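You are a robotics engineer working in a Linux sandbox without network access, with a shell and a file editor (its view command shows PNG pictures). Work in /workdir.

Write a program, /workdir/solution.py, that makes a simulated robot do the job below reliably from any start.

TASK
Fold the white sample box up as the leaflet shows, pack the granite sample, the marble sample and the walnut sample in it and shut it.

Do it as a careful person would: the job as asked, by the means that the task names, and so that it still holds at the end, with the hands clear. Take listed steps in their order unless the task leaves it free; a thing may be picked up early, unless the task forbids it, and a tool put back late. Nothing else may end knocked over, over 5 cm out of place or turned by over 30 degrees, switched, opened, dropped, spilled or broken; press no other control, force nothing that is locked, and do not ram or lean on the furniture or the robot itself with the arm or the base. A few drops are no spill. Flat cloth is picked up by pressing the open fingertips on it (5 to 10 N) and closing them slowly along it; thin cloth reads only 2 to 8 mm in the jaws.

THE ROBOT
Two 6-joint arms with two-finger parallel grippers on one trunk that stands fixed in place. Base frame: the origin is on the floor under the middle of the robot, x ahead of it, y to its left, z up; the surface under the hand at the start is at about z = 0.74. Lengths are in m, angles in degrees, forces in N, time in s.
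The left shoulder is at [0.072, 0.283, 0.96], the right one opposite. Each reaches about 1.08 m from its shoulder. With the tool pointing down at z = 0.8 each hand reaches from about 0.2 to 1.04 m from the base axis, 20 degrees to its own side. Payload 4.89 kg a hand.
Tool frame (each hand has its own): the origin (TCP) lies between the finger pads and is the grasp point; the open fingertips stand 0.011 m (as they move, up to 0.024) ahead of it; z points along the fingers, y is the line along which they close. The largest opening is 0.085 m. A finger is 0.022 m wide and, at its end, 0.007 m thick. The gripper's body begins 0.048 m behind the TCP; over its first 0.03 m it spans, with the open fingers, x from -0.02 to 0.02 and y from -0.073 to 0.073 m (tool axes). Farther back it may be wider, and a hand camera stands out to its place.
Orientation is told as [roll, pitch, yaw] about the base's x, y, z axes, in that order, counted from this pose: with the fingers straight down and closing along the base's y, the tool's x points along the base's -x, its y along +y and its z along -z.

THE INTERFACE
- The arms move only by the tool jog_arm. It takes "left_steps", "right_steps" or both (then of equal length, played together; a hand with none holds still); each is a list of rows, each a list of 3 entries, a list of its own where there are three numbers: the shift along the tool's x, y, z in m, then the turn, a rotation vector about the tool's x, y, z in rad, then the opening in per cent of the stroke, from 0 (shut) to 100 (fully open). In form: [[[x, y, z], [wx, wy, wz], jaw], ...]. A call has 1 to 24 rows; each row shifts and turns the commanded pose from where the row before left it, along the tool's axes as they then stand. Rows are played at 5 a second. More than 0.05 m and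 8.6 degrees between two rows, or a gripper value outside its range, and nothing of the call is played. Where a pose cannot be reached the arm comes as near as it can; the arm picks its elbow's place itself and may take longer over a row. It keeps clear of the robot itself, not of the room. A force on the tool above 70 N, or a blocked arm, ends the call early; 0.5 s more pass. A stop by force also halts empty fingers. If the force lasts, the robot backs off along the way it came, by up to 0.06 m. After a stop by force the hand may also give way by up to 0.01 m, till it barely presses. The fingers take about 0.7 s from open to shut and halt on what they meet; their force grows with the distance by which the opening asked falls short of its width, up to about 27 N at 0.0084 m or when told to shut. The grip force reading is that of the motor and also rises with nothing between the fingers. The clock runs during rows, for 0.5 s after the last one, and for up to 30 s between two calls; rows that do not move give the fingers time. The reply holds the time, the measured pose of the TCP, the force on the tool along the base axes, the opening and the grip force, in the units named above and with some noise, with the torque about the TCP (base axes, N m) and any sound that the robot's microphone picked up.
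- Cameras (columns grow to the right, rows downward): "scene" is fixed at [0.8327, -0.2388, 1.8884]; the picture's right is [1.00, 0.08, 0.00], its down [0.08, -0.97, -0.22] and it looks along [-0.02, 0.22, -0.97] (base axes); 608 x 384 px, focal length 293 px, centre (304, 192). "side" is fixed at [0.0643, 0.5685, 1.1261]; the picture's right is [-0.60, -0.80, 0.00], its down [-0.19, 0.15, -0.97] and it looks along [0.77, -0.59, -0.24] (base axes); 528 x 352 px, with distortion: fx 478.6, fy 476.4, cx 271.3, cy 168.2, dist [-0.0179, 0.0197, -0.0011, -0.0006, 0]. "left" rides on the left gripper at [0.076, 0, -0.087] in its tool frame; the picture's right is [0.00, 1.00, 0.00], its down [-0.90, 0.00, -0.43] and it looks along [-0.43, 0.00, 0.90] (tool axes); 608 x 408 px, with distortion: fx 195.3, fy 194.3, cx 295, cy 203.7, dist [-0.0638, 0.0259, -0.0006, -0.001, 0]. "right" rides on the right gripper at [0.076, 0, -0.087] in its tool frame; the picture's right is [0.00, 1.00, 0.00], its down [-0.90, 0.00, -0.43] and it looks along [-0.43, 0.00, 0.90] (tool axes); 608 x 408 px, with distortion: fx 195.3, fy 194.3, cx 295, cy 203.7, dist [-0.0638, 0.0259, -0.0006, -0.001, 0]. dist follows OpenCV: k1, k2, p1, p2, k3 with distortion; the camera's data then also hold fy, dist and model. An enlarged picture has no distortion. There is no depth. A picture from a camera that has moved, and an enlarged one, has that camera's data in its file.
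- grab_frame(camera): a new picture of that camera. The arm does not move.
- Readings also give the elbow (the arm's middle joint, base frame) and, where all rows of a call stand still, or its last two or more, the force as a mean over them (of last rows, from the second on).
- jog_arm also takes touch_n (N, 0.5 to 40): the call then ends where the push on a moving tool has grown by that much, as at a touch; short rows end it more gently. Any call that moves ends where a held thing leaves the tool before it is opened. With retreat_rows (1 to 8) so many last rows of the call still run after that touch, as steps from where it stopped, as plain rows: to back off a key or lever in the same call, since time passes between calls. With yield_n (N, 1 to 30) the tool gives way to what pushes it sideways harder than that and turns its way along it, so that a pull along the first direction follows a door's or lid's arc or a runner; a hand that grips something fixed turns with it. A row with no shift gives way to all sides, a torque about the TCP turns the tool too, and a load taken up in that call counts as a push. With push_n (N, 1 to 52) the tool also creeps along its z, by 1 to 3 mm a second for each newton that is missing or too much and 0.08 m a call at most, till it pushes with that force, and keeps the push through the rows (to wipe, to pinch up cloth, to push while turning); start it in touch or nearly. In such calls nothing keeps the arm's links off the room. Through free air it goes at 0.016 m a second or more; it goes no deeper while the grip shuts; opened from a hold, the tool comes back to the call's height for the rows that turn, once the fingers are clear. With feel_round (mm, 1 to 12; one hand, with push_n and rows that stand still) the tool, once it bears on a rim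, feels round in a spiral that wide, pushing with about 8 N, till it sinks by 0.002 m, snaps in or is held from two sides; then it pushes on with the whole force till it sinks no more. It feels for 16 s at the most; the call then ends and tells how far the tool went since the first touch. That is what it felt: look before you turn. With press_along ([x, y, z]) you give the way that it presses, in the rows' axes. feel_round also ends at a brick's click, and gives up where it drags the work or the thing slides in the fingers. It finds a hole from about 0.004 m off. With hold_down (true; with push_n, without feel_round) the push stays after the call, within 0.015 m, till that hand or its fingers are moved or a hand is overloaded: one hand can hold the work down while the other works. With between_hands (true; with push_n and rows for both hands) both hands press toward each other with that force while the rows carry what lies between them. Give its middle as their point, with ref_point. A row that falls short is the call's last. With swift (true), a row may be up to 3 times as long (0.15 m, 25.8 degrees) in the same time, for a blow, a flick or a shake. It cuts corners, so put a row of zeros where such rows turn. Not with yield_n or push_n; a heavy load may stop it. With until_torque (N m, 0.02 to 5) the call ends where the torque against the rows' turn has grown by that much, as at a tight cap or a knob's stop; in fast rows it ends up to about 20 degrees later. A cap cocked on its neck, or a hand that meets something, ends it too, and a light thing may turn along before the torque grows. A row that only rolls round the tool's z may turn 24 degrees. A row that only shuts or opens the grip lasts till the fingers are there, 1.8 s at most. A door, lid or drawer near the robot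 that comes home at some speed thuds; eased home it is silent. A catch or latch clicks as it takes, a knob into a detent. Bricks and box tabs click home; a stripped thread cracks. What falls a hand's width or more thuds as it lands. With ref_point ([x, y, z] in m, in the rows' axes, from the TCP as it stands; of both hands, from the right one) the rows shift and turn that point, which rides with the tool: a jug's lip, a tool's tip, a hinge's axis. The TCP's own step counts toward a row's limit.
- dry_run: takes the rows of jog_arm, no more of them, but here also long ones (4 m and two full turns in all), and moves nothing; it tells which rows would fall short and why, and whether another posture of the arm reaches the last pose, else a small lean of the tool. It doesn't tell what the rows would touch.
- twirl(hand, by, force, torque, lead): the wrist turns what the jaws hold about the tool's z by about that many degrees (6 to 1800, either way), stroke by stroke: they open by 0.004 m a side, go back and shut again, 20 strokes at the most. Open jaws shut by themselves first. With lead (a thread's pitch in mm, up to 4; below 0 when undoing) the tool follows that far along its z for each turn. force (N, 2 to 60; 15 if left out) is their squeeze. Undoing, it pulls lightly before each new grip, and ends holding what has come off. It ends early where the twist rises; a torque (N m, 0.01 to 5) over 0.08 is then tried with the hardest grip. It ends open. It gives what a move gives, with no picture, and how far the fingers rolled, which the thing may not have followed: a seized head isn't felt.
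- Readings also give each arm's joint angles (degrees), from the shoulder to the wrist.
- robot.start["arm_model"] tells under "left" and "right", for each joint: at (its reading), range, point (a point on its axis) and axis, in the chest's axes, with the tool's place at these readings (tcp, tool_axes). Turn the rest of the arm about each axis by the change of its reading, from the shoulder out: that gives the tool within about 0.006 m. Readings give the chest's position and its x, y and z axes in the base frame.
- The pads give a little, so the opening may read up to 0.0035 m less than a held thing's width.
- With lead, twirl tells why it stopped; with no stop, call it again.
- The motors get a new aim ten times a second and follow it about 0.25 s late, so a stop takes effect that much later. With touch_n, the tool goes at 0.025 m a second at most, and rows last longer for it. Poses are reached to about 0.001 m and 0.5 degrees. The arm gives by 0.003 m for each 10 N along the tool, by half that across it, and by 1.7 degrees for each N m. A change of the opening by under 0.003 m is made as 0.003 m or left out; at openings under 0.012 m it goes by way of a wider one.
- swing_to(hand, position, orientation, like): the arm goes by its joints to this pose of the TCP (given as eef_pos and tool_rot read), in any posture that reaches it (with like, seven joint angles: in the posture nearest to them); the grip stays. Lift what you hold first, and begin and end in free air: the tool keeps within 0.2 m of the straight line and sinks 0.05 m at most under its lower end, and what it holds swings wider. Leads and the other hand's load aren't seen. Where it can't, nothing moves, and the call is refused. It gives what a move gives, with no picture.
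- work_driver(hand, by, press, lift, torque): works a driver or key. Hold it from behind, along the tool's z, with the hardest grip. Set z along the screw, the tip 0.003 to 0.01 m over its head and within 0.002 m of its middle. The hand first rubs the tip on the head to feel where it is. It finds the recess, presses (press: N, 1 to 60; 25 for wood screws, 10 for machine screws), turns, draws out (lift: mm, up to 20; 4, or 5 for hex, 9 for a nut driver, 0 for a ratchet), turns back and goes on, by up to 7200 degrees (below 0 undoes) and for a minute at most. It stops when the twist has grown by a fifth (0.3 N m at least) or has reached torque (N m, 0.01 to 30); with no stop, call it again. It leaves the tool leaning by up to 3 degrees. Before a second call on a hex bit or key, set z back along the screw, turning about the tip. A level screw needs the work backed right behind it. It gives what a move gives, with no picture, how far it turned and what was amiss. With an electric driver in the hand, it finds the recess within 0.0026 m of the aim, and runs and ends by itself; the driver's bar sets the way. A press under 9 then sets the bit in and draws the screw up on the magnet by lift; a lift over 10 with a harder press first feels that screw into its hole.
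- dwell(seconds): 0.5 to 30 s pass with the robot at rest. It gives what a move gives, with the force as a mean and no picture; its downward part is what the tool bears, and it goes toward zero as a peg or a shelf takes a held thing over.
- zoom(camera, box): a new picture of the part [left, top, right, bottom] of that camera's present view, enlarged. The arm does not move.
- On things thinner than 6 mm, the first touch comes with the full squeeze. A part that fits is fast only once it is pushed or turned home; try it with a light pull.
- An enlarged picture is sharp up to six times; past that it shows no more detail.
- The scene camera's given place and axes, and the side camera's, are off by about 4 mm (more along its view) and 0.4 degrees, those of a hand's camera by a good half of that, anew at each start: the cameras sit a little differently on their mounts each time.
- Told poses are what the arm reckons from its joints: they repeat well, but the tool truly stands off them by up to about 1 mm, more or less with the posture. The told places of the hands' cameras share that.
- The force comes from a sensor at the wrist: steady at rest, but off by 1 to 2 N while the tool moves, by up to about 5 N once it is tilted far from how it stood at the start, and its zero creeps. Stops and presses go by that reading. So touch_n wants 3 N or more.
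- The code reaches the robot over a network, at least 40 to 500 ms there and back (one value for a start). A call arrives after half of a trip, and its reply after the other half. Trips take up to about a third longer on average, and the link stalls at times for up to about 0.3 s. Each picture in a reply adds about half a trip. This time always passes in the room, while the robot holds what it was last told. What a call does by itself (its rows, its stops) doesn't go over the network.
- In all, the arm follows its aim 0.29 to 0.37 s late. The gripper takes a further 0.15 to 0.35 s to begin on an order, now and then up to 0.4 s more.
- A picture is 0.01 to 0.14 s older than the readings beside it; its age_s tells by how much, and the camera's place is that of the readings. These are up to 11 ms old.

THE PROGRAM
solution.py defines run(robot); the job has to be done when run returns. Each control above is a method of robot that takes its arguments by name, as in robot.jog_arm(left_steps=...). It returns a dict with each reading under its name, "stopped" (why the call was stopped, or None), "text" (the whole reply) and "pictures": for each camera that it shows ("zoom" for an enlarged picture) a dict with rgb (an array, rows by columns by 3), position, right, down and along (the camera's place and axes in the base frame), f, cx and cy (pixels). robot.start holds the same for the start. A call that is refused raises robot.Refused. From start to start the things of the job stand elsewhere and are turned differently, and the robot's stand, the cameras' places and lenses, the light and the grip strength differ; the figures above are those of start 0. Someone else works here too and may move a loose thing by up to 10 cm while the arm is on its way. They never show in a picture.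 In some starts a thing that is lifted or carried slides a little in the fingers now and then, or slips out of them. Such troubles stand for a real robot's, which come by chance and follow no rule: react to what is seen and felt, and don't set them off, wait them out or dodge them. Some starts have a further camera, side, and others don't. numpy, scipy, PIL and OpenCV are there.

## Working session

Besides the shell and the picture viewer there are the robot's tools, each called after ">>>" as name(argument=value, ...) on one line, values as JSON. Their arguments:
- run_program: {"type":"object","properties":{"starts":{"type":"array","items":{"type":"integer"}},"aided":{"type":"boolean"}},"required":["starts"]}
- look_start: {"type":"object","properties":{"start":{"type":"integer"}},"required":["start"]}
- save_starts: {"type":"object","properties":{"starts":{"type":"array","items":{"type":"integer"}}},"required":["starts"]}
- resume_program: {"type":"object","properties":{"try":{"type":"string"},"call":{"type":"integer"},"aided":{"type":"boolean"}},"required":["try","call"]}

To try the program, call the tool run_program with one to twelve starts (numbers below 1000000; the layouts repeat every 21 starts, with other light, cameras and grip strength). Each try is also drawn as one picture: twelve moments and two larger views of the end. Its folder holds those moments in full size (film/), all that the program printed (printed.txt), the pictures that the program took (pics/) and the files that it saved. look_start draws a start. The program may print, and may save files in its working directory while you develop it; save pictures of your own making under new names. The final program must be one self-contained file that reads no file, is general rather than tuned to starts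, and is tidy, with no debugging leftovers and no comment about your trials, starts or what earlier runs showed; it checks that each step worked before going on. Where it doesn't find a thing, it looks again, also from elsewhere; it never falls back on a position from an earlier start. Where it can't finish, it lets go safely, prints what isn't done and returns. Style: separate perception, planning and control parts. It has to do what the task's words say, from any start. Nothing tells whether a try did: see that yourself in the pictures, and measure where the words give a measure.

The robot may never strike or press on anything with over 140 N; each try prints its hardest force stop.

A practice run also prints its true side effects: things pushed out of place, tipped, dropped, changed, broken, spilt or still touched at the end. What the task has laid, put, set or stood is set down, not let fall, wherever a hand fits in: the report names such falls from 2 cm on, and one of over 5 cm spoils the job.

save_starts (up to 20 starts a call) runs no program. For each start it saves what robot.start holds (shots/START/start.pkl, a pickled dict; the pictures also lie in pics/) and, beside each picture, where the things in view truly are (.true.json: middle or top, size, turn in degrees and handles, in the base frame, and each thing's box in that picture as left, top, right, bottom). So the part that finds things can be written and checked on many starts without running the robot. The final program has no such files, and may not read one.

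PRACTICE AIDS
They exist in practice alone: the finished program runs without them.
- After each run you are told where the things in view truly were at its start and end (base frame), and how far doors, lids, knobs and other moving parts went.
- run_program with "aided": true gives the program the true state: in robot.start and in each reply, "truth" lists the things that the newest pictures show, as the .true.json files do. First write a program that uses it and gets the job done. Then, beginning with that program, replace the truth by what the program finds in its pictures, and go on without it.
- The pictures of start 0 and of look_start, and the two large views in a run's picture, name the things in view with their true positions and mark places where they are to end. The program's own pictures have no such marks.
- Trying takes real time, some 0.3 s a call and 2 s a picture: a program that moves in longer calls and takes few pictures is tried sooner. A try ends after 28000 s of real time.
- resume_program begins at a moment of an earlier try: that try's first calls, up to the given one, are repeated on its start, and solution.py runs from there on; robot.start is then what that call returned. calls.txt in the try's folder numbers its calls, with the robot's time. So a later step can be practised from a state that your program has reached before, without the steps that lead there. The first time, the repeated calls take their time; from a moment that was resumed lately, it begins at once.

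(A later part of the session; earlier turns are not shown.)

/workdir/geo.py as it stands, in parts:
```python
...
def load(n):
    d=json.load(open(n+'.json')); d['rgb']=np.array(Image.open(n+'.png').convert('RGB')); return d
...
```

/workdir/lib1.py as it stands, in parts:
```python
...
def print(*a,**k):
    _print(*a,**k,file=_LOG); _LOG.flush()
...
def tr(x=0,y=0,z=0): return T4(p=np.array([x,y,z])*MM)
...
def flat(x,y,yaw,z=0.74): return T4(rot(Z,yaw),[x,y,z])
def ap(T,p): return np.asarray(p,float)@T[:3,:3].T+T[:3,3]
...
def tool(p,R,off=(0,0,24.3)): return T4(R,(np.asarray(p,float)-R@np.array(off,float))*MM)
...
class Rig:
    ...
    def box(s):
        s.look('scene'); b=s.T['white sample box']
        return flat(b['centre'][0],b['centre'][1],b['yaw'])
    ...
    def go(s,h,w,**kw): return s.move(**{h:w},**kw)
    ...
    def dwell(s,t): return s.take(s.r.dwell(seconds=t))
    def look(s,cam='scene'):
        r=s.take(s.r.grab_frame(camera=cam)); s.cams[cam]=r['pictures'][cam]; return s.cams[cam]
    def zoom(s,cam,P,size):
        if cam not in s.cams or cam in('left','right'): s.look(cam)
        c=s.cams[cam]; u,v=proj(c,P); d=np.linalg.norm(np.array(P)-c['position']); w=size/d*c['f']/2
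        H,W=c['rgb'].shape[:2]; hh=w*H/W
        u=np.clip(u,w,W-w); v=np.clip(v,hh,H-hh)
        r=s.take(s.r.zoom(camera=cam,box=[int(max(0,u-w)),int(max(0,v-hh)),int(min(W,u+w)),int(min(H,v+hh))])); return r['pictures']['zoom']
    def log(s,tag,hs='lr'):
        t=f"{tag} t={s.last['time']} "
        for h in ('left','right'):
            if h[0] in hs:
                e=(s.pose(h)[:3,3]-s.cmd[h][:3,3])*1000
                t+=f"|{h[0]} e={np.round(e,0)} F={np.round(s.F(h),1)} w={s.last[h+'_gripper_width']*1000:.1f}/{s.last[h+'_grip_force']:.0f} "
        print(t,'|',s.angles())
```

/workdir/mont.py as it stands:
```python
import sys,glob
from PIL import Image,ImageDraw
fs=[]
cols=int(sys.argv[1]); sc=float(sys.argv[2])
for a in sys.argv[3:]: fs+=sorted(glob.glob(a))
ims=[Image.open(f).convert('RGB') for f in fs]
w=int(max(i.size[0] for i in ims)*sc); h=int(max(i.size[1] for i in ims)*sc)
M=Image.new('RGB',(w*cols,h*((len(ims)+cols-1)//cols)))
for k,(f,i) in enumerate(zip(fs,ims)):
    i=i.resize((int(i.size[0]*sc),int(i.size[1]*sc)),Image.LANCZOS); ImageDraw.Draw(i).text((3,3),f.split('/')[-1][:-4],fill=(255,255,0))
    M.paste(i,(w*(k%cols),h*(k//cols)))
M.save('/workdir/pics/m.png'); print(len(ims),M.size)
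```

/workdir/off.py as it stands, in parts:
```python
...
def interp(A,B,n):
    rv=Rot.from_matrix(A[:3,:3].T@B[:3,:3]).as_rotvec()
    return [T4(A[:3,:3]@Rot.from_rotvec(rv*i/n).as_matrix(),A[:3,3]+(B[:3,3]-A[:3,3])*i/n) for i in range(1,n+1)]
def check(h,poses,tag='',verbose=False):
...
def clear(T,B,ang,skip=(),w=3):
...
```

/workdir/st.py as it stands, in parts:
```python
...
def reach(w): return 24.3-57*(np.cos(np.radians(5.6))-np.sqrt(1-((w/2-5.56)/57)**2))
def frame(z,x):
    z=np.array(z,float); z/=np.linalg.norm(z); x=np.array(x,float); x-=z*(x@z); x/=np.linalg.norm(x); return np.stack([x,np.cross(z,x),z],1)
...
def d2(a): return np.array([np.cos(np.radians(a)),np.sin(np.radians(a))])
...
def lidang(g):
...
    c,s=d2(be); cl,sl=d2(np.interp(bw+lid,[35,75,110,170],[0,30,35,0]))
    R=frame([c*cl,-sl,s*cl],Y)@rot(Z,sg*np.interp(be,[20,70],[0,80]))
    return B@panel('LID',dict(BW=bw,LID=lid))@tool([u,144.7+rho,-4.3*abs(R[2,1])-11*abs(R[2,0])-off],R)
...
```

```bash
cd /workdir; cat st.py; cat e1.py; cat mk.sh rep.sh last.sh
```

```text
EDGE=0.60
PARK={'left':T4(down(0),[0.42,0.68,1.05]),'right':T4(down(0),[0.50,-0.55,1.05])}
def drag(g,B,xy):
    T=B@tool([0,70,3],down(180),(0,0,11))
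    g.go('right',[(tr(z=100)@T,100)]); g.press('right',T,9)
    d=np.array([xy[0]-B[0,3],xy[1]-B[1,3],0])*1.1
    g.go('right',T4(p=d)@g.cmd['right'],step=0.012); g.log('drag','r')
    g.go('right',tr(z=120)@g.cmd['right'])
def xyyaw(B): return [B[0,3],B[1,3],np.degrees(np.arctan2(B[1,0],B[0,0]))%360]
def tilt(B,th): return about([EDGE,0,0.74],Y,-th)@B
def sides(g,top=148,gap=27,th=65):
    B=g.box(); drag(g,B,(0.665,-0.27)); g.go('right',PARK['right']); B=g.box(); g.log('dragged','r')
    G=lambda a,gap=gap:pinch('RS',{'RS':a},-30,gap,1,40)
    g.go('left',[(B@G(90,200),55),tr(x=-30)@B@G(45,130),B@G(0,70)])
    g.go('left',B@G(0),step=0.02); g.grip('left',0); g.log('pinch','l')
    g.go('left',[B@G(a) for a in np.linspace(0,top,24)[1:]]); g.log('top','l'); g.zoom('scene',ap(B,[0,0.05,0.02]),0.6)
    g.dwell(12); g.log('held','l')
    g.go('left',[B@G(a) for a in np.linspace(top,86,10)]); g.log('back','l')
    g.go('left',[tilt(B,t)@G(86) for t in np.linspace(0,th,12)]); g.zoom('scene',ap(B,[0,0.05,0.02]),0.6);g.zoom('side',ap(B,[0,0.05,0.05]),0.8); g.log('tilted','l')
    H=lambda a,gap=gap:pinch('LS',{'LS':a},50,gap,-1,0)
    g.go('right',[(tilt(B,th)@H(0,110),100),tilt(B,th)@H(0,80)]); g.look('right')
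    g.go('right',tilt(B,th)@H(0),step=0.02); g.grip('right',0); g.look('scene'); g.log('pinch2')
    g.grip('left',40); g.go('left',[tilt(B,th)@G(86,90),tr(z=150)@tilt(B,th)@G(86,120)]); g.look('scene'); g.log('left off')
    g.go('right',[tilt(B,th*(1-k))@H(75*k) for k in np.linspace(0,1,14)[1:]]); g.look('scene'); g.log('down','r')
    g.go('right',[B@H(a) for a in np.linspace(75,top,14)[1:]]); g.zoom('scene',ap(B,[0,0.05,0.02]),0.6); g.log('top','r')
    g.dwell(12)
    g.go('right',[B@H(a) for a in np.linspace(top,88,10)]); g.grip('right',35); g.go('right',tr(z=150)@g.cmd['right'])
    g.move(left=PARK['left'],right=PARK['right']); B=g.box(); g.log('sides done'); g.zoom('scene',ap(B,[0,0.05,0.02]),0.6)
def reach(w): return 24.3-57*(np.cos(np.radians(5.6))-np.sqrt(1-((w/2-5.56)/57)**2))
def frame(z,x):
    z=np.array(z,float); z/=np.linalg.norm(z); x=np.array(x,float); x-=z*(x@z); x/=np.linalg.norm(x); return np.stack([x,np.cross(z,x),z],1)
def hold(g,h,B,u=-10,v=30,n=20):
    s=1 if h=='right' else -1
    R=frame([0,s*np.sin(0.6),-np.cos(0.6)],[0,s,0]); T=tool(ap(B,np.array([u,v,9])*MM)/MM,R)
    g.go(h,[(tr(z=100)@T,0)]); g.press(h,T,n); g.log('hold',h[0])
def unhold(g,h): g.go(h,tr(z=30)@g.cmd[h],step=0.01); g.go(h,tr(z=100)@g.cmd[h])
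def ear(g,h,B,s,e,cam,top=145,rest=85,wait=8):
    def P(a,z=22,r=38):
        d=np.array([-s*np.sin(np.radians(a)),e*np.cos(np.radians(a)),0])
        return B@tool(np.array([s*96.5,e*98,z])+r*d,frame(-Z,cam*d))
    g.go(h,[(P(-8,90),45)]); g.go(h,P(-8),step=0.02); g.grip(h,0); g.look(); g.log('ear pinch',h[0])
    g.go(h,[P(a) for a in np.linspace(-8,top,22)[1:]]); g.look(); g.log('ear top',h[0])
    g.dwell(wait)
    g.go(h,[P(a) for a in np.linspace(top,rest,9)[1:]]); g.grip(h,30); g.go(h,P(rest,90)); g.look(); g.log('ear free',h[0])
def front_ears(g):
    B=g.box(); hold(g,'right',B)
    ear(g,'left',B,1,-1,-1); ear(g,'left',B,-1,-1,1)
    g.go('left',PARK['left']); g.zoom('scene',ap(B,[0,-0.05,0.02]),0.5); g.log('ears')
def d2(a): return np.array([np.cos(np.radians(a)),np.sin(np.radians(a))])
def roll_pose(B,u,fw,rel,t,w=None,rho=30,off=(0,0)):
    th=fw+rel; P2=np.array([0,1.5])+43*d2(fw)+6.8*d2(fw+rel/2); n=d2(th-90); zd=-d2(90-t); o=d2(180-t)
    if th<90-t: K=P2+41*d2(th)+1.5*n+11*zd-6*o
    else:
        K=P2+rho*d2(th)+1.5*n
        if n@o<0: K=K-6*o
    if w is None: w=(1.5-K[0])/np.cos(np.radians(t))
    c=K-w/2*o+np.array(off)
    R=frame([0,-zd[0],zd[1]],[1,0,0])
    return (B@tool([u,-101.6-c[0],c[1]],R,(0,0,reach(w))),w/0.85)
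def roll(g,B):
    P=lambda *a,**k:roll_pose(B,*a,**k)
    u=84
    g.go('left',[P(u,0,0,50,0,off=(25,80)),P(u,0,0,50,0,off=(14,-6))]); g.go('left',[P(u,0,0,50,0,off=(0,-6))],step=0.006); g.look(); g.log('under','l')
    g.go('left',[P(u-max(0,a-15)*0.9,a,min(a,12),50,0) for a in range(0,66,5)]); g.look(); g.log('65','l'); u=40
    g.go('left',[P(u,68,12,48,20),P(u,72,12,47,45)]+[P(u,a,12,45,45) for a in (76,80,85,90)]); g.look(); g.log('90','l'); g.zoom('scene',ap(B,[0,-0.1,0.03]),0.4)
    g.go('left',[P(u,90,r,np.interp(r,[45,90],[45,28]),45) for r in range(20,91,7)]); g.look(); g.log('rel90','l'); g.zoom('scene',ap(B,[0,-0.1,0.03]),0.4)
    lock(g,B,u)
def lock(g,B,u=40):
    P=lambda *a,**k:roll_pose(B,*a,**k)
    g.go('left',[P(u,90,r,np.interp(r,[90,135],[28,12]),rho=np.interp(r,[110,150],[30,36])) for r in range(98,156,8)]); g.look(); g.log('rel154','l')
    T=lambda t,z=0:B@tool([u,-98,9+z],frame([0,np.sin(np.radians(t)),-np.cos(np.radians(t))],[1,0,0]))
    for k in range(3):
        heard=''
        for t,z in((12,1),(6,1),(-4,0),(-12,-2),(0,-2)):
            r=g.go('left',[(T(t,z),0)]*2); heard+=r['text']; g.look(); g.log(f'rock {t}','l')
        if 'click' in heard: break
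    g.grip('left',25); g.go('left',T(0,60)); g.grip('left',0)
    Q=B@tool([0,-95,46],frame(-Z,[1,0,0])); g.press('left',Q,20); g.look(); g.log('pressed','l')
    g.go('left',tr(z=80)@Q); g.look(); g.log('locked','l')
def back_ears(g):
    unhold(g,'right'); g.go('right',PARK['right']); B=g.box()
    hold(g,'left',B,0,-20); ear(g,'right',B,1,1,-1); ear(g,'right',B,-1,1,1); unhold(g,'left'); g.move(left=PARK['left'],right=PARK['right']); g.look(); g.log('back ears')
def turn(g,goal=(0.73,-0.18,90)):
    B=g.box(); G=tool([0,-98,22],frame(-Z,[1,0,0])); a=np.array(xyyaw(B)); b=np.array(goal)
    g.go('right',[(tr(z=70)@B@G,45)]); g.go('right',B@G,step=0.02); g.grip('right',0)
    g.go('right',[flat(*(a+(b-a)*k))@G for k in np.linspace(0,1,22)[1:]]); g.grip('right',30); g.go('right',tr(z=100)@g.cmd['right'])
    g.go('right',PARK['right']); g.box(); g.log('turned','r')
def back_wall(g):
    B=g.box(); hold(g,'left',B,-10,-20); W=lambda bw,a,gap=24:B@pinch('LW',{'BW':bw,'LW':a},0,gap,1,-20)
    g.go('right',[(W(40,0,100),70),W(0,0,80)]); g.go('right',W(0,0),step=0.02); g.grip('right',0); g.look(); g.log('wing pinch','r')
    g.go('right',[W(b,0) for b in np.linspace(0,92,20)[1:]]); g.look(); g.log('BW up','r'); g.dwell(10)
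    g.go('right',[W(b,0) for b in np.linspace(92,52,9)[1:]]); g.grip('right',50); g.go('right',W(52,0,90)); unhold(g,'left'); g.move(left=PARK['left'],right=PARK['right']); B=g.box(); g.log('BW free','r')
    g.zoom('scene',ap(B,[0,0.05,0.05]),0.6)

SLOTS=[(-32,-30,90),(32,-30,90),(0,50,0)]
def pack(g):
    B=g.box()
    for n,(u,v,a) in zip(('granite','marble','walnut'),SLOTS):
        g.look(); t=g.T[n+' sample']; c=np.array(t['centre']); ax=np.r_[d2(t['yaw']+90),0]
        rad=c-[0.06,0.42,0]; rad[2]=0; rad/=np.linalg.norm(rad)
        if ax@rad<0: ax=-ax
        lean=np.radians(15); R=frame(ax*np.sin(lean)-Z*np.cos(lean),ax)
        if n=='walnut': R=rot(np.cross(rad,Z),5)@R
        G=tool([c[0]*1000,c[1]*1000,740+6],R,(0,0,reach(45)))
        g.go('left',[(tr(z=100)@G,80)]); g.go('left',G,step=0.02); g.grip('left',0); g.log('got '+n,'l')
        to=B[:3,:3]@np.r_[d2(a),0]
        if to@[0.7,-0.7,0]<0: to=-to
        p=ap(B,np.array([u,v,13.5])*MM); D=T4(rot(Z,np.degrees(np.arctan2(to[1],to[0])-np.arctan2(ax[1],ax[0]))),p)@T4(p=-c)
        g.go('left',[tr(z=65)@G,tr(z=62)@D@G]); g.go('left',D@G,step=0.012); g.log('set','l'); g.grip('left',62); g.go('left',tr(z=90)@D@G)
    g.go('left',PARK['left']); g.box(); g.log('packed','l')
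def crease(g,B,name,ang0,ang1,top,rest,flip,lean,wait=8):
    mix=lambda k:{n:ang0[n]+(ang1[n]-ang0[n])*k for n in ang0}
    W=lambda a,gap=24:B@pinch(name,{**mix(min(1,a/100)),name:a},0,gap,flip,lean)
    g.go('right',[(tr(z=60)@W(0,100),80),W(0,80)]); g.go('right',W(0),step=0.02); g.grip('right',0); g.look(); g.log(name+' pinch','r')
    g.go('right',[W(a) for a in np.linspace(0,top,24)[1:]]); g.look(); g.log('top','r'); g.dwell(wait)
    g.go('right',[W(a) for a in np.linspace(top,rest,9)[1:]]); g.grip('right',40); g.go('right',W(rest,90)); g.go('right',tr(z=80)@g.cmd['right']); g.look(); g.log('free','r')
def lidang(g):
    g.look('scene'); g.look('side'); a=g.ang(); return {k:a.get(k,d) for k,d in(('BW',29),('LID',0))}
def flaps(g):
    B=g.box(); a=lidang(g); crease(g,B,'LW',a,a,152,88,1,-20)
    B=g.box(); a=lidang(g); crease(g,B,'RW',a,a,152,88,1,-20)
    B=g.box(); a=lidang(g); crease(g,B,'FL',a,dict(BW=30,LID=3),155,92,1,0)
    g.go('right',PARK['right']); B=g.box(); g.zoom('scene',ap(B,[0,0.05,0.05]),0.6);g.zoom('side',ap(B,[0,0.05,0.05]),0.6); g.log('flaps')
def lid_pose(B,bw,lid,be,u=-70,off=0,rho=160,sg=-1):
    c,s=d2(be); cl,sl=d2(np.interp(bw+lid,[35,75,110,170],[0,30,35,0]))
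    R=frame([c*cl,-sl,s*cl],Y)@rot(Z,sg*np.interp(be,[20,70],[0,80]))
    return B@panel('LID',dict(BW=bw,LID=lid))@tool([u,144.7+rho,-4.3*abs(R[2,1])-11*abs(R[2,0])-off],R)
def shut(g):
    B=g.box(); a=lidang(g); P=lambda *a,**k:lid_pose(B,*a,**k)
    g.go('right',[(tr(z=60)@P(a['BW'],a['LID'],0,-150,15),0),P(a['BW'],a['LID'],0,-140,18)]); g.go('right',P(a['BW'],a['LID'],0,-70,18),step=0.02)
    th0=a['BW']+a['LID']
    def cfg(th):
        bw=np.interp(th,[th0,80,140],[a['BW'],65,90]); return P(bw,th-bw,np.interp(th,[70,170],[0,70]),np.interp(th,[120,165],[-70,0]))
    for lo,hi in((th0,100),(100,120),(120,140),(140,160),(160,170),(170,180)):
        g.go('right',[cfg(t) for t in np.linspace(lo,hi,int((hi-lo)/3.5)+2)[1:]]); g.look(); g.look('side'); g.log(f'shut {hi}','r')
        if hi in(140,170): g.zoom('side',ap(B,[0,0.0,0.05]),0.5)
    g.go('right',tr(z=-6)@g.cmd['right'],step=0.003); g.dwell(10); g.look(); g.log('pressed','r')
    g.go('right',tr(z=25)@g.cmd['right'],step=0.004); g.look(); g.look('side'); g.log('eased','r'); g.go('right',tr(z=250)@g.cmd['right']); g.dwell(5); g.look(); g.look('side'); g.log('released','r'); g.zoom('side',ap(B,[0,0.0,0.05]),0.5)
def run(robot):
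    g=Rig(robot)
    try: shut(g)
    except Abort as e: print('ABORT',e); g.look('scene'); g.log('abort')
#!/bin/bash
cd /workdir; cat lib1.py st.py ${1:-e1.py} > solution.py
#!/bin/bash
cd /workdir; date +%T; D=$(./last.sh); grep -v "times; it\|NOTE.*taken" $D/log.txt | cut -c1-${W:-170} | tail -${N:-60}; tail -1 $D/calls.txt | cut -c1-100; ls $D/pics/*zoom.png >/dev/null 2>&1 && python3 mont.py 3 0.7 "$D/pics/*zoom.png"; true
#!/bin/bash
ls -d /workdir/runs/* | tail -${1:-1} | head -1
```

```bash
cd /workdir; ls runs | tail -5; ls runs/026_start9 runs/026_start9/pics; cat runs/026_start9/log.txt | cut -c1-220; cat runs/026_start9/printed.txt | tail -30
```

```text
022_start9
023_start9
024_start9
025_start9
026_start9
runs/026_start9:
calls.txt
film
film.png
log.txt
pics
printed.txt
solution.py

runs/026_start9/pics:
303_scene.json
303_scene.png
304_scene.json
304_scene.png
305_scene.json
305_scene.png
306_side.json
306_side.png
310_scene.json
310_scene.png
311_side.json
311_side.png
313_scene.json
313_scene.png
314_side.json
314_side.png
316_scene.json
316_scene.png
317_side.json
317_side.png
318_zoom.json
318_zoom.png
320_scene.json
320_scene.png
321_side.json
321_side.png
323_scene.json
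323_scene.png
324_side.json
324_side.png
325_zoom.json
325_zoom.png
327_scene.json
327_scene.png
328_side.json
328_side.png
330_scene.json
330_scene.png
   NOTE 475.4 taken
shut 100 t=485.5 |r e=[ 2. -0. -0.] F=[-1.3 -0.7 -1. ] w=0.0/35  | [0.731, -0.18, 0.741] y90.0 t0 RS=90 LS=90 RBE=89 LBE=89 WT=82 IW=96 BW=87 LID=12 FL=89 RW=87 LW=87
shut 120 t=487.6 |r e=[ 2. -0.  0.] F=[-1.1 -0.8 -0.6] w=0.0/35  | [0.731, -0.18, 0.741] y90.0 t0 FW=89 BW=91 LID=29
shut 140 t=489.7 |r e=[ 2. -1.  1.] F=[-0.7 -1.2  0.1] w=0.0/35  | [0.731, -0.18, 0.741] y90.0 t0 LID=50
shut 160 t=492.0 |r e=[ 2. -1.  1.] F=[ 0.  -1.2  0.2] w=0.0/35  | [0.731, -0.18, 0.741] y90.0 t0 LID=69
shut 170 t=493.5 |r e=[ 2. -1.  2.] F=[-2.4 -0.5  3.2] w=0.0/33  | [0.731, -0.18, 0.741] y90.0 t0 LID=78
shut 180 t=495.1 |r e=[ 2. -1. 27.] F=[-17.   -0.4  54.7] w=0.0/33  | [0.733, -0.18, 0.741] y90.0 t0 LBE=91 WT=95 IW=84
   NOTE 496.6 stopped in row 2 (right hand): the force on the tool passed its limit at 70 N (the readings are from after the stop); the commanded pose is now the measured one
ABORT stopped in row 2 (right hand): the force on the tool passed its limit at 70 N (the readings are from after the stop); the commanded pose is now the measured one
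abort t=496.6 |l e=[-0.  0.  0.] F=[ 0.  -0.6 -0.2] w=52.4/0 |r e=[0. 0. 0.] F=[-2.4 -1.7  6.1] w=0.0/35  | [0.734, -0.181, 0.741] y90.0 t0 LBE=94
```

View /workdir/start0/pics/000_scene.png

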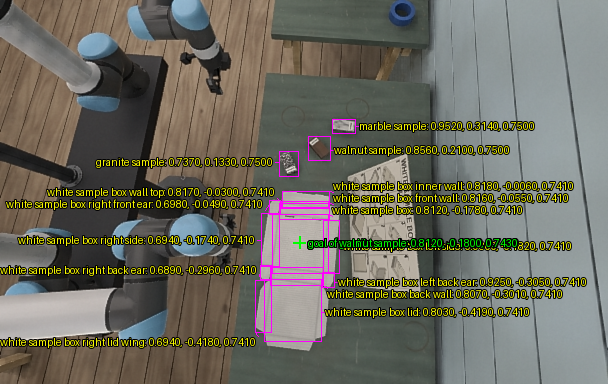

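```bash
cd /workdir; python3 mont.py 2 1.0 'runs/026_start9/pics/*zoom.png'; ls pics | head -50
```

```text
2 (1056, 354)
m.png
m1.png
m2.png
rect.png
```

View /workdir/pics/m.png

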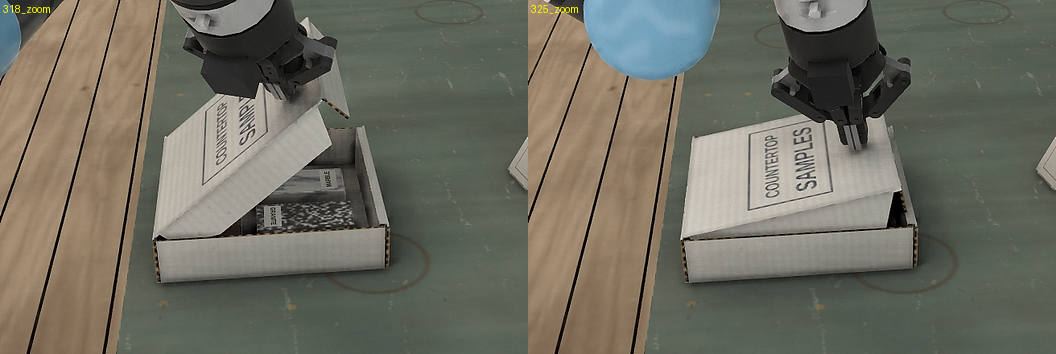

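```bash
cd /workdir; cat off.py t_lid.py; sed -n '300,332p' runs/026_start9/calls.txt | cut -c1-150
```

```text
import pickle,os,sys
os.chdir('/tmp'); exec(open('/workdir/lib1.py').read()); print=_print; os.chdir('/workdir')
S=pickle.load(open('shots/9/start.pkl','rb'))
ARM={h:Arm(S,h) for h in('left','right')}
def interp(A,B,n):
    rv=Rot.from_matrix(A[:3,:3].T@B[:3,:3]).as_rotvec()
    return [T4(A[:3,:3]@Rot.from_rotvec(rv*i/n).as_matrix(),A[:3,3]+(B[:3,3]-A[:3,3])*i/n) for i in range(1,n+1)]
def check(h,poses,tag='',verbose=False):
    a=ARM[h]; q=a.q0.copy(); T=T4(a.R0,a.p0); out=[]
    for P in poses:
        m=0
        for Q in interp(T,P,6): q,e=a.ik(Q,q); m=max(m,e)
        T=P; p,R,J,A=a.fk(q); out.append((m,q.copy(),J))
        if verbose: print('  ',round(m*1000),q.round(0),'w1',J[3].round(2),'w2',J[4].round(2))
    qs=np.array([o[1] for o in out]); print(tag,'err',round(max(o[0] for o in out)*1000),'qmin',qs.min(0).round(0),'qmax',qs.max(0).round(0))
    return out
def boxpts(lo,hi,d=8):
    g=[np.linspace(a,b,max(2,int((b-a)/d)+2)) for a,b in zip(lo,hi)]
    return np.array(np.meshgrid(*g)).reshape(3,-1).T
def gripper(w=3):
    P=[]; t=24.3-57*(np.cos(np.radians(5.6))-np.sqrt(1-((w/2-5.56)/57)**2))
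    for s in(1,-1):
        P.append(boxpts([-11,w/2,t-38],[11,w/2+7,t])*[1,s,1])
        for k in np.linspace(0,1,8): P.append(boxpts([-14-5*k,w/2+2,-13-52*k],[14+5*k,(w/2+14)*(1-k)+(63+w*0.12)*k,-12-52*k])*[1,s,1])
    P.append(boxpts([-20,-60,-85],[20,60,-62],12)); P.append(boxpts([58,-18,-108],[94,18,-72],12))
    a=np.linspace(0,2*np.pi,16)
    for z in range(-290,-79,15): r=42 if z>-190 else 58; P.append(np.c_[r*np.cos(a),r*np.sin(a),z+0*a])
    return np.vstack(P)*MM
PAN={'base':(-96.5,96.5,-101.6,101.6),'RS':(96.5,139.6,-99,99),'LS':(-139.6,-96.5,-99,99),'RFE':(100,138,-154,-98),'LFE':(-138,-100,-154,-98),'RBE':(100,138,98,148.5),'LBE':(-138,-100,98,148.5),'FW':(-98,98,-144.6,-101.6),'WT':(-96,96,-151.4,-144.6),'IW':(-94,94,-192.5,-151.4),'BW':(-97,97,101.6,144.7),'LID':(-92,92,144.7,337.7),'RW':(92,127.5,155,325),'LW':(-127.5,-92,155,325),'FL':(-85,85,337.7,372)}
def clear(T,B,ang,skip=(),w=3):
    P=ap(T,gripper(w)); out={}
    for n,(a,b,c,d) in PAN.items():
        if n in skip: continue
        Q=ap(inv(B@panel(n,ang)),P)*1000; D=np.maximum(np.array([a,c,0])-Q,Q-np.array([b,d,3])); out[n]=np.linalg.norm(np.maximum(D,0),axis=1).min()
    D=np.c_[0.6-P[:,0],P[:,2]-0.74]*1000; out['table']=np.where(D.max(1)<0,D.max(1),np.linalg.norm(np.maximum(D,0),axis=1)).min()
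    out['leaflet']=((0.97+(P[:,2]-0.74)*0.58-P[:,0])*866).min()
    k=min(out,key=out.get); return round(out[k]),k
exec(open('/workdir/off.py').read()); exec(open('/workdir/st.py').read())
B=flat(0.667,-0.265,180); A0=dict(RS=90,LS=90,RFE=90,LFE=90,RBE=90,LBE=90,FW=90,WT=90,IW=90)
import io,contextlib
def test(h,name,seq,along,gap,flip,lean,pre={}):
    P=[B@pinch(name,{**A0,**pre,**a},along,gap,flip,lean) for a in seq]; a0={**A0,**pre,**seq[0]}
    with contextlib.redirect_stdout(io.StringIO()): o=check(h,[PARK[h],P[0]@tr(z=-50)]+P)
    q=np.array([x[1] for x in o]); 
    print(name,along,flip,lean,'err',round(max(x[0] for x in o)*1000),'elb',q[:,2].min().round(),q[:,2].max().round(),'w2',q[:,4].min().round(),'j7',q[:,5].min().round(),q[:,5].max().round(),[clear(T,B,{**A0,**pre,**a},(name,)) for T,a in zip(P,seq)])
if __name__=='__main__':
  for bw in(50,):
    for lean in(60,68,75):
      for along in (10,60):
        test('right','LW',[{'BW':bw,'LW':a} for a in(0,60,120,150)],along,22,-1,lean)
  for lean in(30,45): test('right','RW',[{'BW':50,'RW':a} for a in(0,60,120,150)],-10,22,-1,lean,{'FL':92})
  for lean in(20,35,50): test('right','FL',[{'BW':b,'FL':a} for b,a in((50,0),(40,60),(30,120),(30,155))],30,22,1,-lean,{'LW':90})
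```

```bash
cd /workdir; cat >> st.py <<'EOF'
def straddle(B,bw,th,u=0,a=25,b=19,pull=0,fl=90,cam=-1,lift=0):
    C=np.array([101.6,1.5])+43.1*d2(bw)+193*d2(th)
    A=C-a*d2(th)+(1.5+lift)*d2(th-90); Q=C+b*d2(th+fl)+(1.5-pull)*d2(th+fl-90)
    w=np.linalg.norm(Q-A); y=(Q-A)/w; c=(A+Q)/2
    R=frame([0,-y[1],y[0]],[cam,0,0])
    return (B@tool([u,c[0],c[1]],R,(0,0,reach(w))),w/0.85)
EOF
cat > t2.py <<'EOF'
exec(open('/workdir/off.py').read()); exec(open('/workdir/st.py').read())
for xy in((0.73,-0.18),(0.71,-0.22),(0.70,-0.25)):
  B=flat(*xy,90)
  def P(bw,lid,be,u=-70,off=0): return lid_pose(B,bw,lid,be,u,off,sg=0)
  def cfg(th):
        bw=np.interp(th,[31,80,140],[28,65,90]); return bw,th-bw,P(bw,th-bw,np.interp(th,[70,155],[0,85]),np.interp(th,[120,155],[-70,0]))
  S_=[cfg(t) for t in np.linspace(31,155,10)]
  ps=[PARK['right'],P(28,3,0,-140,18)]+[s[2] for s in S_]+[straddle(B,90,t,cam=1)[0] for t in(160,170,175)]
  check('right',ps,str(xy),verbose=xy[0]==0.73)
  print([clear(T,B,dict(BW=bw,LID=l,RS=90,LS=90,FW=90,RW=90,LW=90,FL=90)) for bw,l,T in S_])
EOF
python3 t2.py
```

```text
   0 [-33.  -6. 109. 103.  90. -33.] w1 [ 0.35 -0.6   1.29] w2 [ 0.42 -0.49  1.29]
   0 [-42.  38. 122.  71.  42. -59.] w1 [ 0.36 -0.68  0.92] w2 [ 0.44 -0.59  0.92]
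   0 [-33.  35. 125.  70.  33. -59.] w1 [ 0.38 -0.62  0.94] w2 [ 0.45 -0.52  0.94]
   0 [-33.  25. 127.  73.  28. -36.] w1 [ 0.37 -0.61  1.  ] w2 [ 0.44 -0.5   1.  ]
   0 [-30.  14. 130.  91.  25.   2.] w1 [ 0.35 -0.58  1.06] w2 [ 0.42 -0.47  1.06]
   0 [-26.  10. 127. 110.  29.  40.] w1 [ 0.37 -0.56  1.09] w2 [ 0.42 -0.45  1.09]
   0 [-23.  11. 127. 130.  31.  77.] w1 [ 0.38 -0.55  1.09] w2 [ 0.43 -0.43  1.09]
   0 [-18.  13. 122. 142.  38. 109.] w1 [ 0.42 -0.53  1.09] w2 [ 0.46 -0.41  1.09]
   0 [-14.  17. 114. 144.  48. 133.] w1 [ 0.47 -0.51  1.11] w2 [ 0.5  -0.39  1.11]
   0 [ -8.  22. 109. 150.  58. 156.] w1 [ 0.51 -0.48  1.1 ] w2 [ 0.53 -0.35  1.1 ]
   0 [ -0.  28. 101. 150.  72. 174.] w1 [ 0.56 -0.42  1.09] w2 [ 0.56 -0.29  1.09]
   59 [  7.  35.  90. 142.  87. 175.] w1 [ 0.62 -0.34  1.08] w2 [ 0.6  -0.22  1.08]
   0 [ 7. 59. 40. 81. 88. 97.] w1 [ 0.8  -0.32  1.12] w2 [ 0.79 -0.19  1.12]
   0 [ 7. 78.  6. 57. 87. 96.] w1 [ 0.86 -0.32  1.09] w2 [ 0.84 -0.19  1.09]
   299 [ 7. 97.  2. 27. 86. 96.] w1 [ 0.86 -0.32  0.85] w2 [ 0.85 -0.19  0.85]
(0.73, -0.18) err 299 qmin [-42.  -6.   2.  27.  25. -59.] qmax [  7.  97. 130. 150.  90. 175.]
[(0, 'LW'), (0, 'LW'), (0, 'LW'), (0, 'LW'), (0, 'LID'), (0, 'LID'), (0, 'LID'), (0, 'LID'), (0, 'LID'), (0, 'LID')]
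(0.71, -0.22) err 42 qmin [-49.  -6.  16.  58.  31. -59.] qmax [  5.  74. 129. 150.  90. 175.]
[(0, 'LW'), (0, 'LW'), (0, 'LW'), (0, 'LW'), (0, 'LID'), (0, 'LID'), (0, 'LID'), (0, 'LID'), (0, 'LID'), (0, 'LID')]
(0.7, -0.25) err 28 qmin [-52.  -6.  28.  64.  33. -59.] qmax [  3.  69. 128. 150.  90. 175.]
[(0, 'LW'), (0, 'LW'), (0, 'LW'), (0, 'LW'), (0, 'LID'), (0, 'LID'), (0, 'LID'), (0, 'LID'), (0, 'LID'), (0, 'LID')]
```

```bash
cd /workdir; python3 - <<'EOF'
s=open('st.py').read()
s=s[:s.index('def shut(g):')]
s+='''def straddle(B,bw,th,w,rel,u=-30,a=33,back=0):
    A=np.array([101.6+back,1.5])+43.1*d2(bw)+(193-a)*d2(th)+1.5*d2(th-90)
    y=d2(th+rel); c=A+w/2*y
    return (B@tool([u,c[0],c[1]],frame([0,-y[1],y[0]],[1,0,0]),(0,0,reach(w))),w/0.85)
def shut(g):
    B=g.box(); a=lidang(g); P=lambda *a,**k:lid_pose(B,*a,**k)
    g.go('right',[(tr(z=60)@P(a['BW'],a['LID'],0,-150,15),0),P(a['BW'],a['LID'],0,-140,18)]); g.go('right',P(a['BW'],a['LID'],0,-70,18),step=0.02)
    th0=a['BW']+a['LID']
    def cfg(th):
        bw=np.interp(th,[th0,80,140],[a['BW'],65,90]); return P(bw,th-bw,np.interp(th,[70,170],[0,70]),np.interp(th,[120,165],[-70,0]))
    g.go('right',[cfg(t) for t in np.linspace(th0,145,34)[1:]]); g.look(); g.log('145','r')
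    S=lambda *a,**k:straddle(B,90,*a,**k)
    g.go('right',[S(155,0,0)]+[S(160,w,0) for w in(0,12,24,36,46)]); g.look(); g.log('open','r')
    g.go('right',[S(162,46,r) for r in(8,16,24,28)]); g.look(); g.look('side'); g.log('straddled','r'); g.zoom('side',ap(B,[0,-0.05,0.05]),0.4)
    tuck(g,B)
def tuck(g,B):
    S=lambda *a,**k:straddle(B,90,*a,**k)
    g.go('right',[S(163,w,r) for w,r in((40,30),(35,33),(31,36),(31,36))]); g.look(); g.look('side'); g.log('pulled','r'); g.zoom('side',ap(B,[0,-0.05,0.05]),0.4)
    for t in(167,170,172):
        g.go('right',[S(t,31,36-(t-163)*0.7)]*2,touch_n=15); g.look(); g.look('side'); g.log(f'in {t}','r')
    g.zoom('side',ap(B,[0,-0.05,0.05]),0.4)
    g.go('right',[S(172,42,25),S(172,42,10),S(173,20,5),S(174,0,0)]); g.look(); g.look('side'); g.log('free flap','r')
    for t in(177,180,181):
        g.go('right',[S(t,0,0)],touch_n=15); g.look(); g.look('side'); g.log(f'down {t}','r')
    g.zoom('side',ap(B,[0,-0.05,0.05]),0.4)
    g.dwell(10); g.look(); g.log('pressed','r')
    for k in range(3): g.go('right',tr(z=8)@g.cmd['right'],step=0.004); g.look(); g.look('side'); g.log('eased','r')
    g.go('right',tr(z=200)@g.cmd['right']); g.dwell(5); g.look(); g.look('side'); g.log('released','r'); g.zoom('side',ap(B,[0,0.0,0.05]),0.5)
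'''
open('st.py','w').write(s)
EOF
./mk.sh
```

```text
(no output)
```

>>> resume_program(try="024_start9", call=253, aided=true)

```text
start 9: the program ran to its end; ended at 530 s after 58 calls; force stops 0; side effects: none; picture: runs/027_start9/film.png
truly, at the start (base frame, m): white sample box middle [0.778, -0.201, 0.741], turned 178.0 degrees; granite sample middle [0.66, 0.168, 0.75], turned -73.0 degrees; white sample box inside top [0.778, -0.202, 0.743], turned 178.0 degrees; marble sample middle [0.778, 0.126, 0.75], turned 118.0 degrees; walnut sample middle [0.931, 0.078, 0.75], turned 153.0 degrees; white sample box right back ear middle [0.655, -0.318, 0.741], turned to 0.0 degrees (shut 90.0, open 0.0); white sample box right side middle [0.66, -0.196, 0.741], turned to 0.0 degrees (shut 90.0, open 0.0); white sample box back wall middle [0.773, -0.324, 0.741], turned to -0.0 degrees (shut 90.0, open 0.0); white sample box right lid wing middle [0.659, -0.44, 0.741], turned to 0.0 degrees (shut 90.0, open 0.0); white sample box right front ear middle [0.665, -0.071, 0.741], turned to 0.0 degrees (shut 90.0, open 0.0); white sample box lid middle [0.768, -0.442, 0.741], turned to 0.0 degrees (shut 90.0, open 0.0); white sample box front wall middle [0.783, -0.078, 0.741], turned to -0.0 degrees (shut 90.0, open 0.0); white sample box wall top middle [0.784, -0.053, 0.741], turned to 0.0 degrees (shut 90.0, open 0.0); white sample box left back ear middle [0.89, -0.328, 0.741], turned to 0.0 degrees (shut 90.0, open 0.0); white sample box left side middle [0.896, -0.206, 0.741], turned to 0.0 degrees (shut 90.0, open 0.0); white sample box inner wall middle [0.785, -0.028, 0.741], turned to 0.0 degrees (shut 90.0, open 0.0)
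truly, at the end (base frame, m): white sample box middle [0.724, -0.18, 0.741], turned 90.0 degrees; granite sample middle [0.757, -0.214, 0.753], turned -91.0 degrees; white sample box inside top [0.723, -0.18, 0.743], turned 90.0 degrees; marble sample middle [0.755, -0.15, 0.753], turned 89.0 degrees; white sample box wall top middle [0.823, -0.181, 0.785], turned to 82.5 degrees (shut 90.0, open 0.0); white sample box lid middle [0.719, -0.18, 0.783], turned to 92.0 degrees (shut 90.0, open 0.0); white sample box lid flap middle [0.815, -0.181, 0.765], turned to 88.6 degrees (shut 90.0, open 0.0); white sample box inner wall middle [0.819, -0.181, 0.764], turned to 96.4 degrees (shut 90.0, open 0.0); white sample box front wall middle [0.826, -0.181, 0.763], turned to 89.4 degrees (shut 90.0, open 0.0); white sample box left lid wing middle [0.72, -0.273, 0.767], turned to 87.5 degrees (shut 90.0, open 0.0); white sample box left side middle [0.724, -0.276, 0.763], turned to 89.9 degrees (shut 90.0, open 0.0); white sample box right lid wing middle [0.722, -0.087, 0.767], turned to 87.4 degrees (shut 90.0, open 0.0); white sample box right side middle [0.725, -0.083, 0.763], turned to 89.5 degrees (shut 90.0, open 0.0); white sample box left back ear middle [0.625, -0.251, 0.763], turned to 89.5 degrees (shut 90.0, open 0.0); white sample box back wall middle [0.622, -0.179, 0.763], turned to 88.7 degrees (shut 90.0, open 0.0); leaflet middle [1.12, -0.305, 0.873], turned -78.0 degrees
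truly, parts that move: white sample box right back ear turns from 90 (shut) to 0 (open) degrees: 0 at the start, 0 to 90 on the way, 90 at the end; white sample box right side turns from 90 (shut) to 0 (open) degrees: 0 at the start, 0 to 89.6 on the way, 89.5 at the end; white sample box back wall turns from 90 (shut) to 0 (open) degrees: -0 at the start, -0 to 90.6 on the way, 88.7 at the end; white sample box right lid wing turns from 90 (shut) to 0 (open) degrees: 0 at the start, 0 to 87.4 on the way, 87.4 at the end; white sample box right front ear turns from 90 (shut) to 0 (open) degrees: 0 at the start, 0 to 0 on the way, 0 at the end; white sample box lid turns from 90 (shut) to 0 (open) degrees: 0 at the start, 0 to 92 on the way, 92 at the end; white sample box front wall turns from 90 (shut) to 0 (open) degrees: -0 at the start, -0 to 89.4 on the way, 89.4 at the end; white sample box wall top turns from 90 (shut) to 0 (open) degrees: 0 at the start, 0 to 82.5 on the way, 82.5 at the end
```

```bash
cd /workdir; ./rep.sh
```

```text
22:29:09
145 t=488.8 |r e=[ 1. -0.  1.] F=[-0.9 -0.9  0.5] w=0.0/35  | [0.731, -0.18, 0.741] y90.0 t0 RS=90 LS=90 RBE=90 LBE=90 FW=89 WT=82 IW=96 BW=91 LID=54 FL=89 RW=87 LW=88
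open t=491.8 |r e=[ 2. -1.  0.] F=[-1.5 -0.8  1.1] w=46.0/0  | [0.731, -0.18, 0.741] y90.0 t0 LID=69
straddled t=493.6 |r e=[ 2. -1.  1.] F=[-0.5  0.3  0.8] w=46.0/1  | [0.731, -0.18, 0.741] y90.0 t0 LID=71
pulled t=495.5 |r e=[ 2. -1.  1.] F=[1.6 0.6 0.9] w=30.8/0  | [0.731, -0.18, 0.741] y90.0 t0 BW=86 LID=77 FL=99
in 167 t=497.1 |r e=[ 2. -1.  1.] F=[0.7 0.4 0.4] w=31.3/0  | [0.731, -0.18, 0.741] y90.0 t0 LID=81 FL=97
in 170 t=498.6 |r e=[ 2. -1.  1.] F=[1.4 1.2 1. ] w=30.8/1  | [0.731, -0.18, 0.741] y90.0 t0 LID=83 FL=96
in 172 t=499.9 |r e=[ 2. -1.  0.] F=[ 1.  -0.1  0.7] w=30.8/1  | [0.731, -0.18, 0.741] y90.0 t0 LID=85 FL=95
free flap t=502.6 |r e=[ 1. -1.  1.] F=[-0.3 -0.9  1.1] w=0.0/33  | [0.724, -0.18, 0.741] y90.0 t0 LID=87 FL=89
   NOTE 504.1 stopped in row 1 (right hand): the held thing left the tool; the commanded pose is now the measured one
down 177 t=505.0 |r e=[-0.  1. -0.] F=[ 0.5 -0.4  1.2] w=0.0/35  | [0.724, -0.18, 0.741] y90.0 t0 BW=87 LID=90
down 180 t=506.3 |r e=[-1.  0.  0.] F=[ 0.1 -0.2  1.2] w=0.0/34  | [0.724, -0.18, 0.741] y90.0 t0 LID=92
down 181 t=507.4 |r e=[-0. -0.  0.] F=[0.3 0.1 1.5] w=0.0/33  | [0.724, -0.18, 0.741] y90.0 t0 BW=89
pressed t=518.2 |r e=[-0. -0.  0.] F=[ 0.1 -0.2  1.6] w=0.0/33  | [0.724, -0.18, 0.741] y90.0 t0 
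eased t=519.4 |r e=[-0.  0. -0.] F=[-0.2  0.   0.2] w=0.0/35  | [0.724, -0.18, 0.741] y90.0 t0 
eased t=520.7 |r e=[-0. -0.  0.] F=[ 0.2 -0.3 -0.1] w=0.0/34  | [0.724, -0.18, 0.741] y90.0 t0 
eased t=522.0 |r e=[-0. -0. -0.] F=[ 0.  -0.3 -0.1] w=0.0/34  | [0.724, -0.18, 0.741] y90.0 t0 
released t=529.4 |r e=[ 0.  0. -0.] F=[ 0.1 -0.2  0.1] w=0.0/35  | [0.724, -0.18, 0.741] y90.0 t0 
311 529.7 s zoom
5 (1107, 494)
```

View /workdir/pics/m.png

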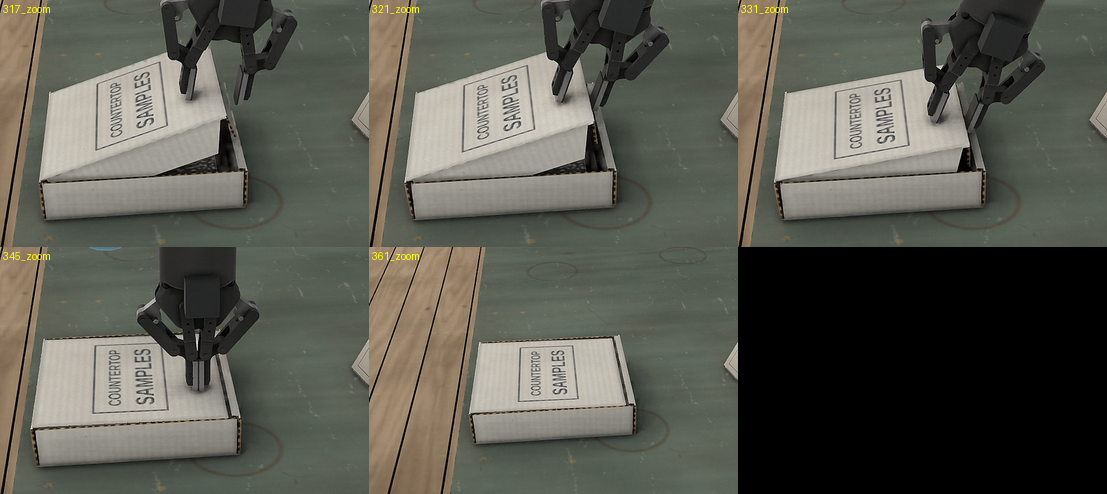

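```bash
cd /workdir
python3 - <<'EOF'
import json,glob,pickle,collections
import numpy as np
names=collections.Counter()
for s in range(20):
    T={}
    for f in glob.glob(f'shots/{s}/pics/*.true.json'):
        d=json.load(open(f)); d=d if isinstance(d,list) else d.get('things',d)
        for t in d: T[t['name']]=t
    names.update(n for n in T if 'sample box' not in n)
    S=pickle.load(open(f'shots/{s}/start.pkl','rb'))
    b=T['white sample box']
    print(s,b['centre'],b['yaw'],'L',T.get('leaflet',{}).get('centre'),T.get('leaflet',{}).get('yaw'),[ (T[n+' sample']['centre'][:2],T[n+' sample']['yaw']) for n in('granite','marble','walnut') if n+' sample' in T],list(S['pictures']),S['pictures']['left']['f'],S['left_eef_pos'][2])
print(names); print(S.keys()); print({k:v for k,v in S['pictures']['left'].items() if k!='rgb'})
EOF
python3 mont.py 4 0.62 'shots/[0-9]/pics/*_right.png'
```

```text
0 [0.812, -0.178, 0.741] 178.0 L None None [([0.737, 0.133], 28.0), ([0.952, 0.314], 87.0), ([0.856, 0.21], -136.0)] ['scene', 'right', 'left', 'side'] 195.3 1.0055
1 [0.808, -0.186, 0.741] -175.0 L None None [([0.755, 0.101], -174.0), ([0.84, 0.2], 94.0), ([0.992, 0.034], -104.0)] ['scene', 'right', 'left', 'side'] 195.3 0.9898
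2 [0.814, -0.198, 0.741] -171.0 L None None [([0.692, 0.131], 146.0), ([0.974, 0.199], -53.0), ([0.985, 0.042], 130.0)] ['scene', 'right', 'left', 'side'] 195.3 1.005
3 [0.792, -0.175, 0.741] -172.0 L None None [([0.697, 0.199], 95.0), ([0.714, 0.104], 2.0), ([0.938, 0.098], 127.0)] ['scene', 'right', 'left', 'side'] 195.3 1.045
4 [0.807, -0.224, 0.741] 150.0 L None None [([0.818, 0.231], -43.0), ([0.791, 0.068], -15.0), ([0.919, 0.037], -166.0)] ['scene', 'right', 'left', 'side'] 195.3 1.0381
5 [0.813, -0.177, 0.741] -179.0 L None None [([0.743, 0.199], -125.0), ([0.848, 0.154], -177.0), ([1.019, 0.129], -128.0)] ['scene', 'right', 'left', 'side'] 195.3 1.026
6 [0.785, -0.009, 0.741] 156.0 L None None [([0.672, 0.248], -157.0), ([0.786, 0.291], -79.0), ([0.988, 0.239], 126.0)] ['scene', 'right', 'left', 'side'] 195.3 0.9997
7 [0.767, -0.224, 0.741] 147.0 L None None [([0.731, 0.086], -41.0), ([1.0, 0.019], 55.0), ([0.878, 0.024], 115.0)] ['scene', 'right', 'left', 'side'] 195.3 1.0375
8 [0.805, -0.282, 0.741] -154.0 L None None [([0.863, 0.018], 38.0), ([0.873, 0.203], 70.0), ([0.997, 0.064], 170.0)] ['scene', 'right', 'left', 'side'] 195.3 1.0286
9 [0.778, -0.201, 0.741] 178.0 L None None [([0.66, 0.168], -73.0), ([0.778, 0.126], 118.0), ([0.931, 0.078], 153.0)] ['scene', 'right', 'left', 'side'] 195.3 1.0763
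10 [0.832, -0.105, 0.741] -179.0 L None None [([0.682, 0.089], -164.0), ([0.802, 0.189], -17.0), ([0.917, 0.185], 68.0)] ['scene', 'right', 'left', 'side'] 195.3 1.0736
11 [0.751, -0.164, 0.741] -159.0 L None None [([0.806, 0.097], 115.0), ([0.949, 0.191], 12.0), ([0.972, 0.099], -96.0)] ['scene', 'right', 'left', 'side'] 195.3 1.0515
12 [0.742, -0.22, 0.741] -173.0 L None None [([0.722, 0.05], 149.0), ([0.953, -0.018], 87.0), ([0.839, 0.107], -145.0)] ['scene', 'right', 'left', 'side'] 195.3 0.9802
13 [0.813, -0.255, 0.741] 158.0 L None None [([0.915, 0.069], 6.0), ([1.035, -0.047], -176.0), ([0.821, 0.056], -169.0)] ['scene', 'right', 'left', 'side'] 195.3 1.0294
14 [0.77, -0.273, 0.741] 167.0 L None None [([0.773, 0.212], -178.0), ([0.7, 0.0], -166.0), ([0.883, 0.036], 176.0)] ['scene', 'right', 'left', 'side'] 195.3 0.9745
15 [0.798, -0.149, 0.741] 175.0 L None None [([0.683, 0.18], -10.0), ([0.877, 0.125], 165.0), ([1.014, 0.125], 122.0)] ['scene', 'right', 'left', 'side'] 195.3 0.9944
16 [0.768, -0.225, 0.741] -156.0 L None None [([0.684, 0.203], -127.0), ([0.932, 0.206], 106.0), ([0.829, 0.132], -174.0)] ['scene', 'right', 'left', 'side'] 195.3 1.0363
17 [0.758, -0.235, 0.741] 169.0 L None None [([0.807, 0.148], -30.0), ([0.766, 0.041], -72.0), ([0.902, 0.141], -22.0)] ['scene', 'right', 'left', 'side'] 195.3 1.0605
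18 [0.76, -0.226, 0.741] -155.0 L None None [([0.664, 0.147], -164.0), ([0.775, 0.114], 117.0), ([0.893, 0.174], -138.0)] ['scene', 'right', 'left', 'side'] 195.3 1.0237
19 [0.796, -0.124, 0.741] -171.0 L None None [([0.732, 0.122], 160.0), ([0.925, 0.119], 158.0), ([1.047, 0.215], -117.0)] ['scene', 'right', 'left', 'side'] 195.3 0.9761
Counter({'granite sample': 20, 'marble sample': 20, 'walnut sample': 20})
dict_keys(['stopped', 'text', 'time', 'left_eef_pos', 'left_tool_rot', 'left_contact_force', 'left_ft_torque', 'left_gripper_width', 'left_grip_force', 'left_joint angles', 'left_elbow', 'right_eef_pos', 'right_tool_rot', 'right_contact_force', 'right_ft_torque', 'right_gripper_width', 'right_grip_force', 'right_joint angles', 'right_elbow', 'chest position', 'chest axes', 'pictures', 'arm_model'])
{'position': array([0.5775, 0.2199, 1.0627]), 'right': array([-1.0e-04,  1.0e+00, -3.7e-03]), 'down': array([0.9036, 0.0016, 0.4284]), 'along': array([ 0.4284, -0.0033, -0.9036]), 'f': 195.3, 'cx': 295.0, 'cy': 203.7, 'fy': 194.3, 'dist': array([-0.0638,  0.0259, -0.0006, -0.001 ,  0.    ]), 'model': 'radial', 'age_s': 0.039}
10 (1504, 756)
```

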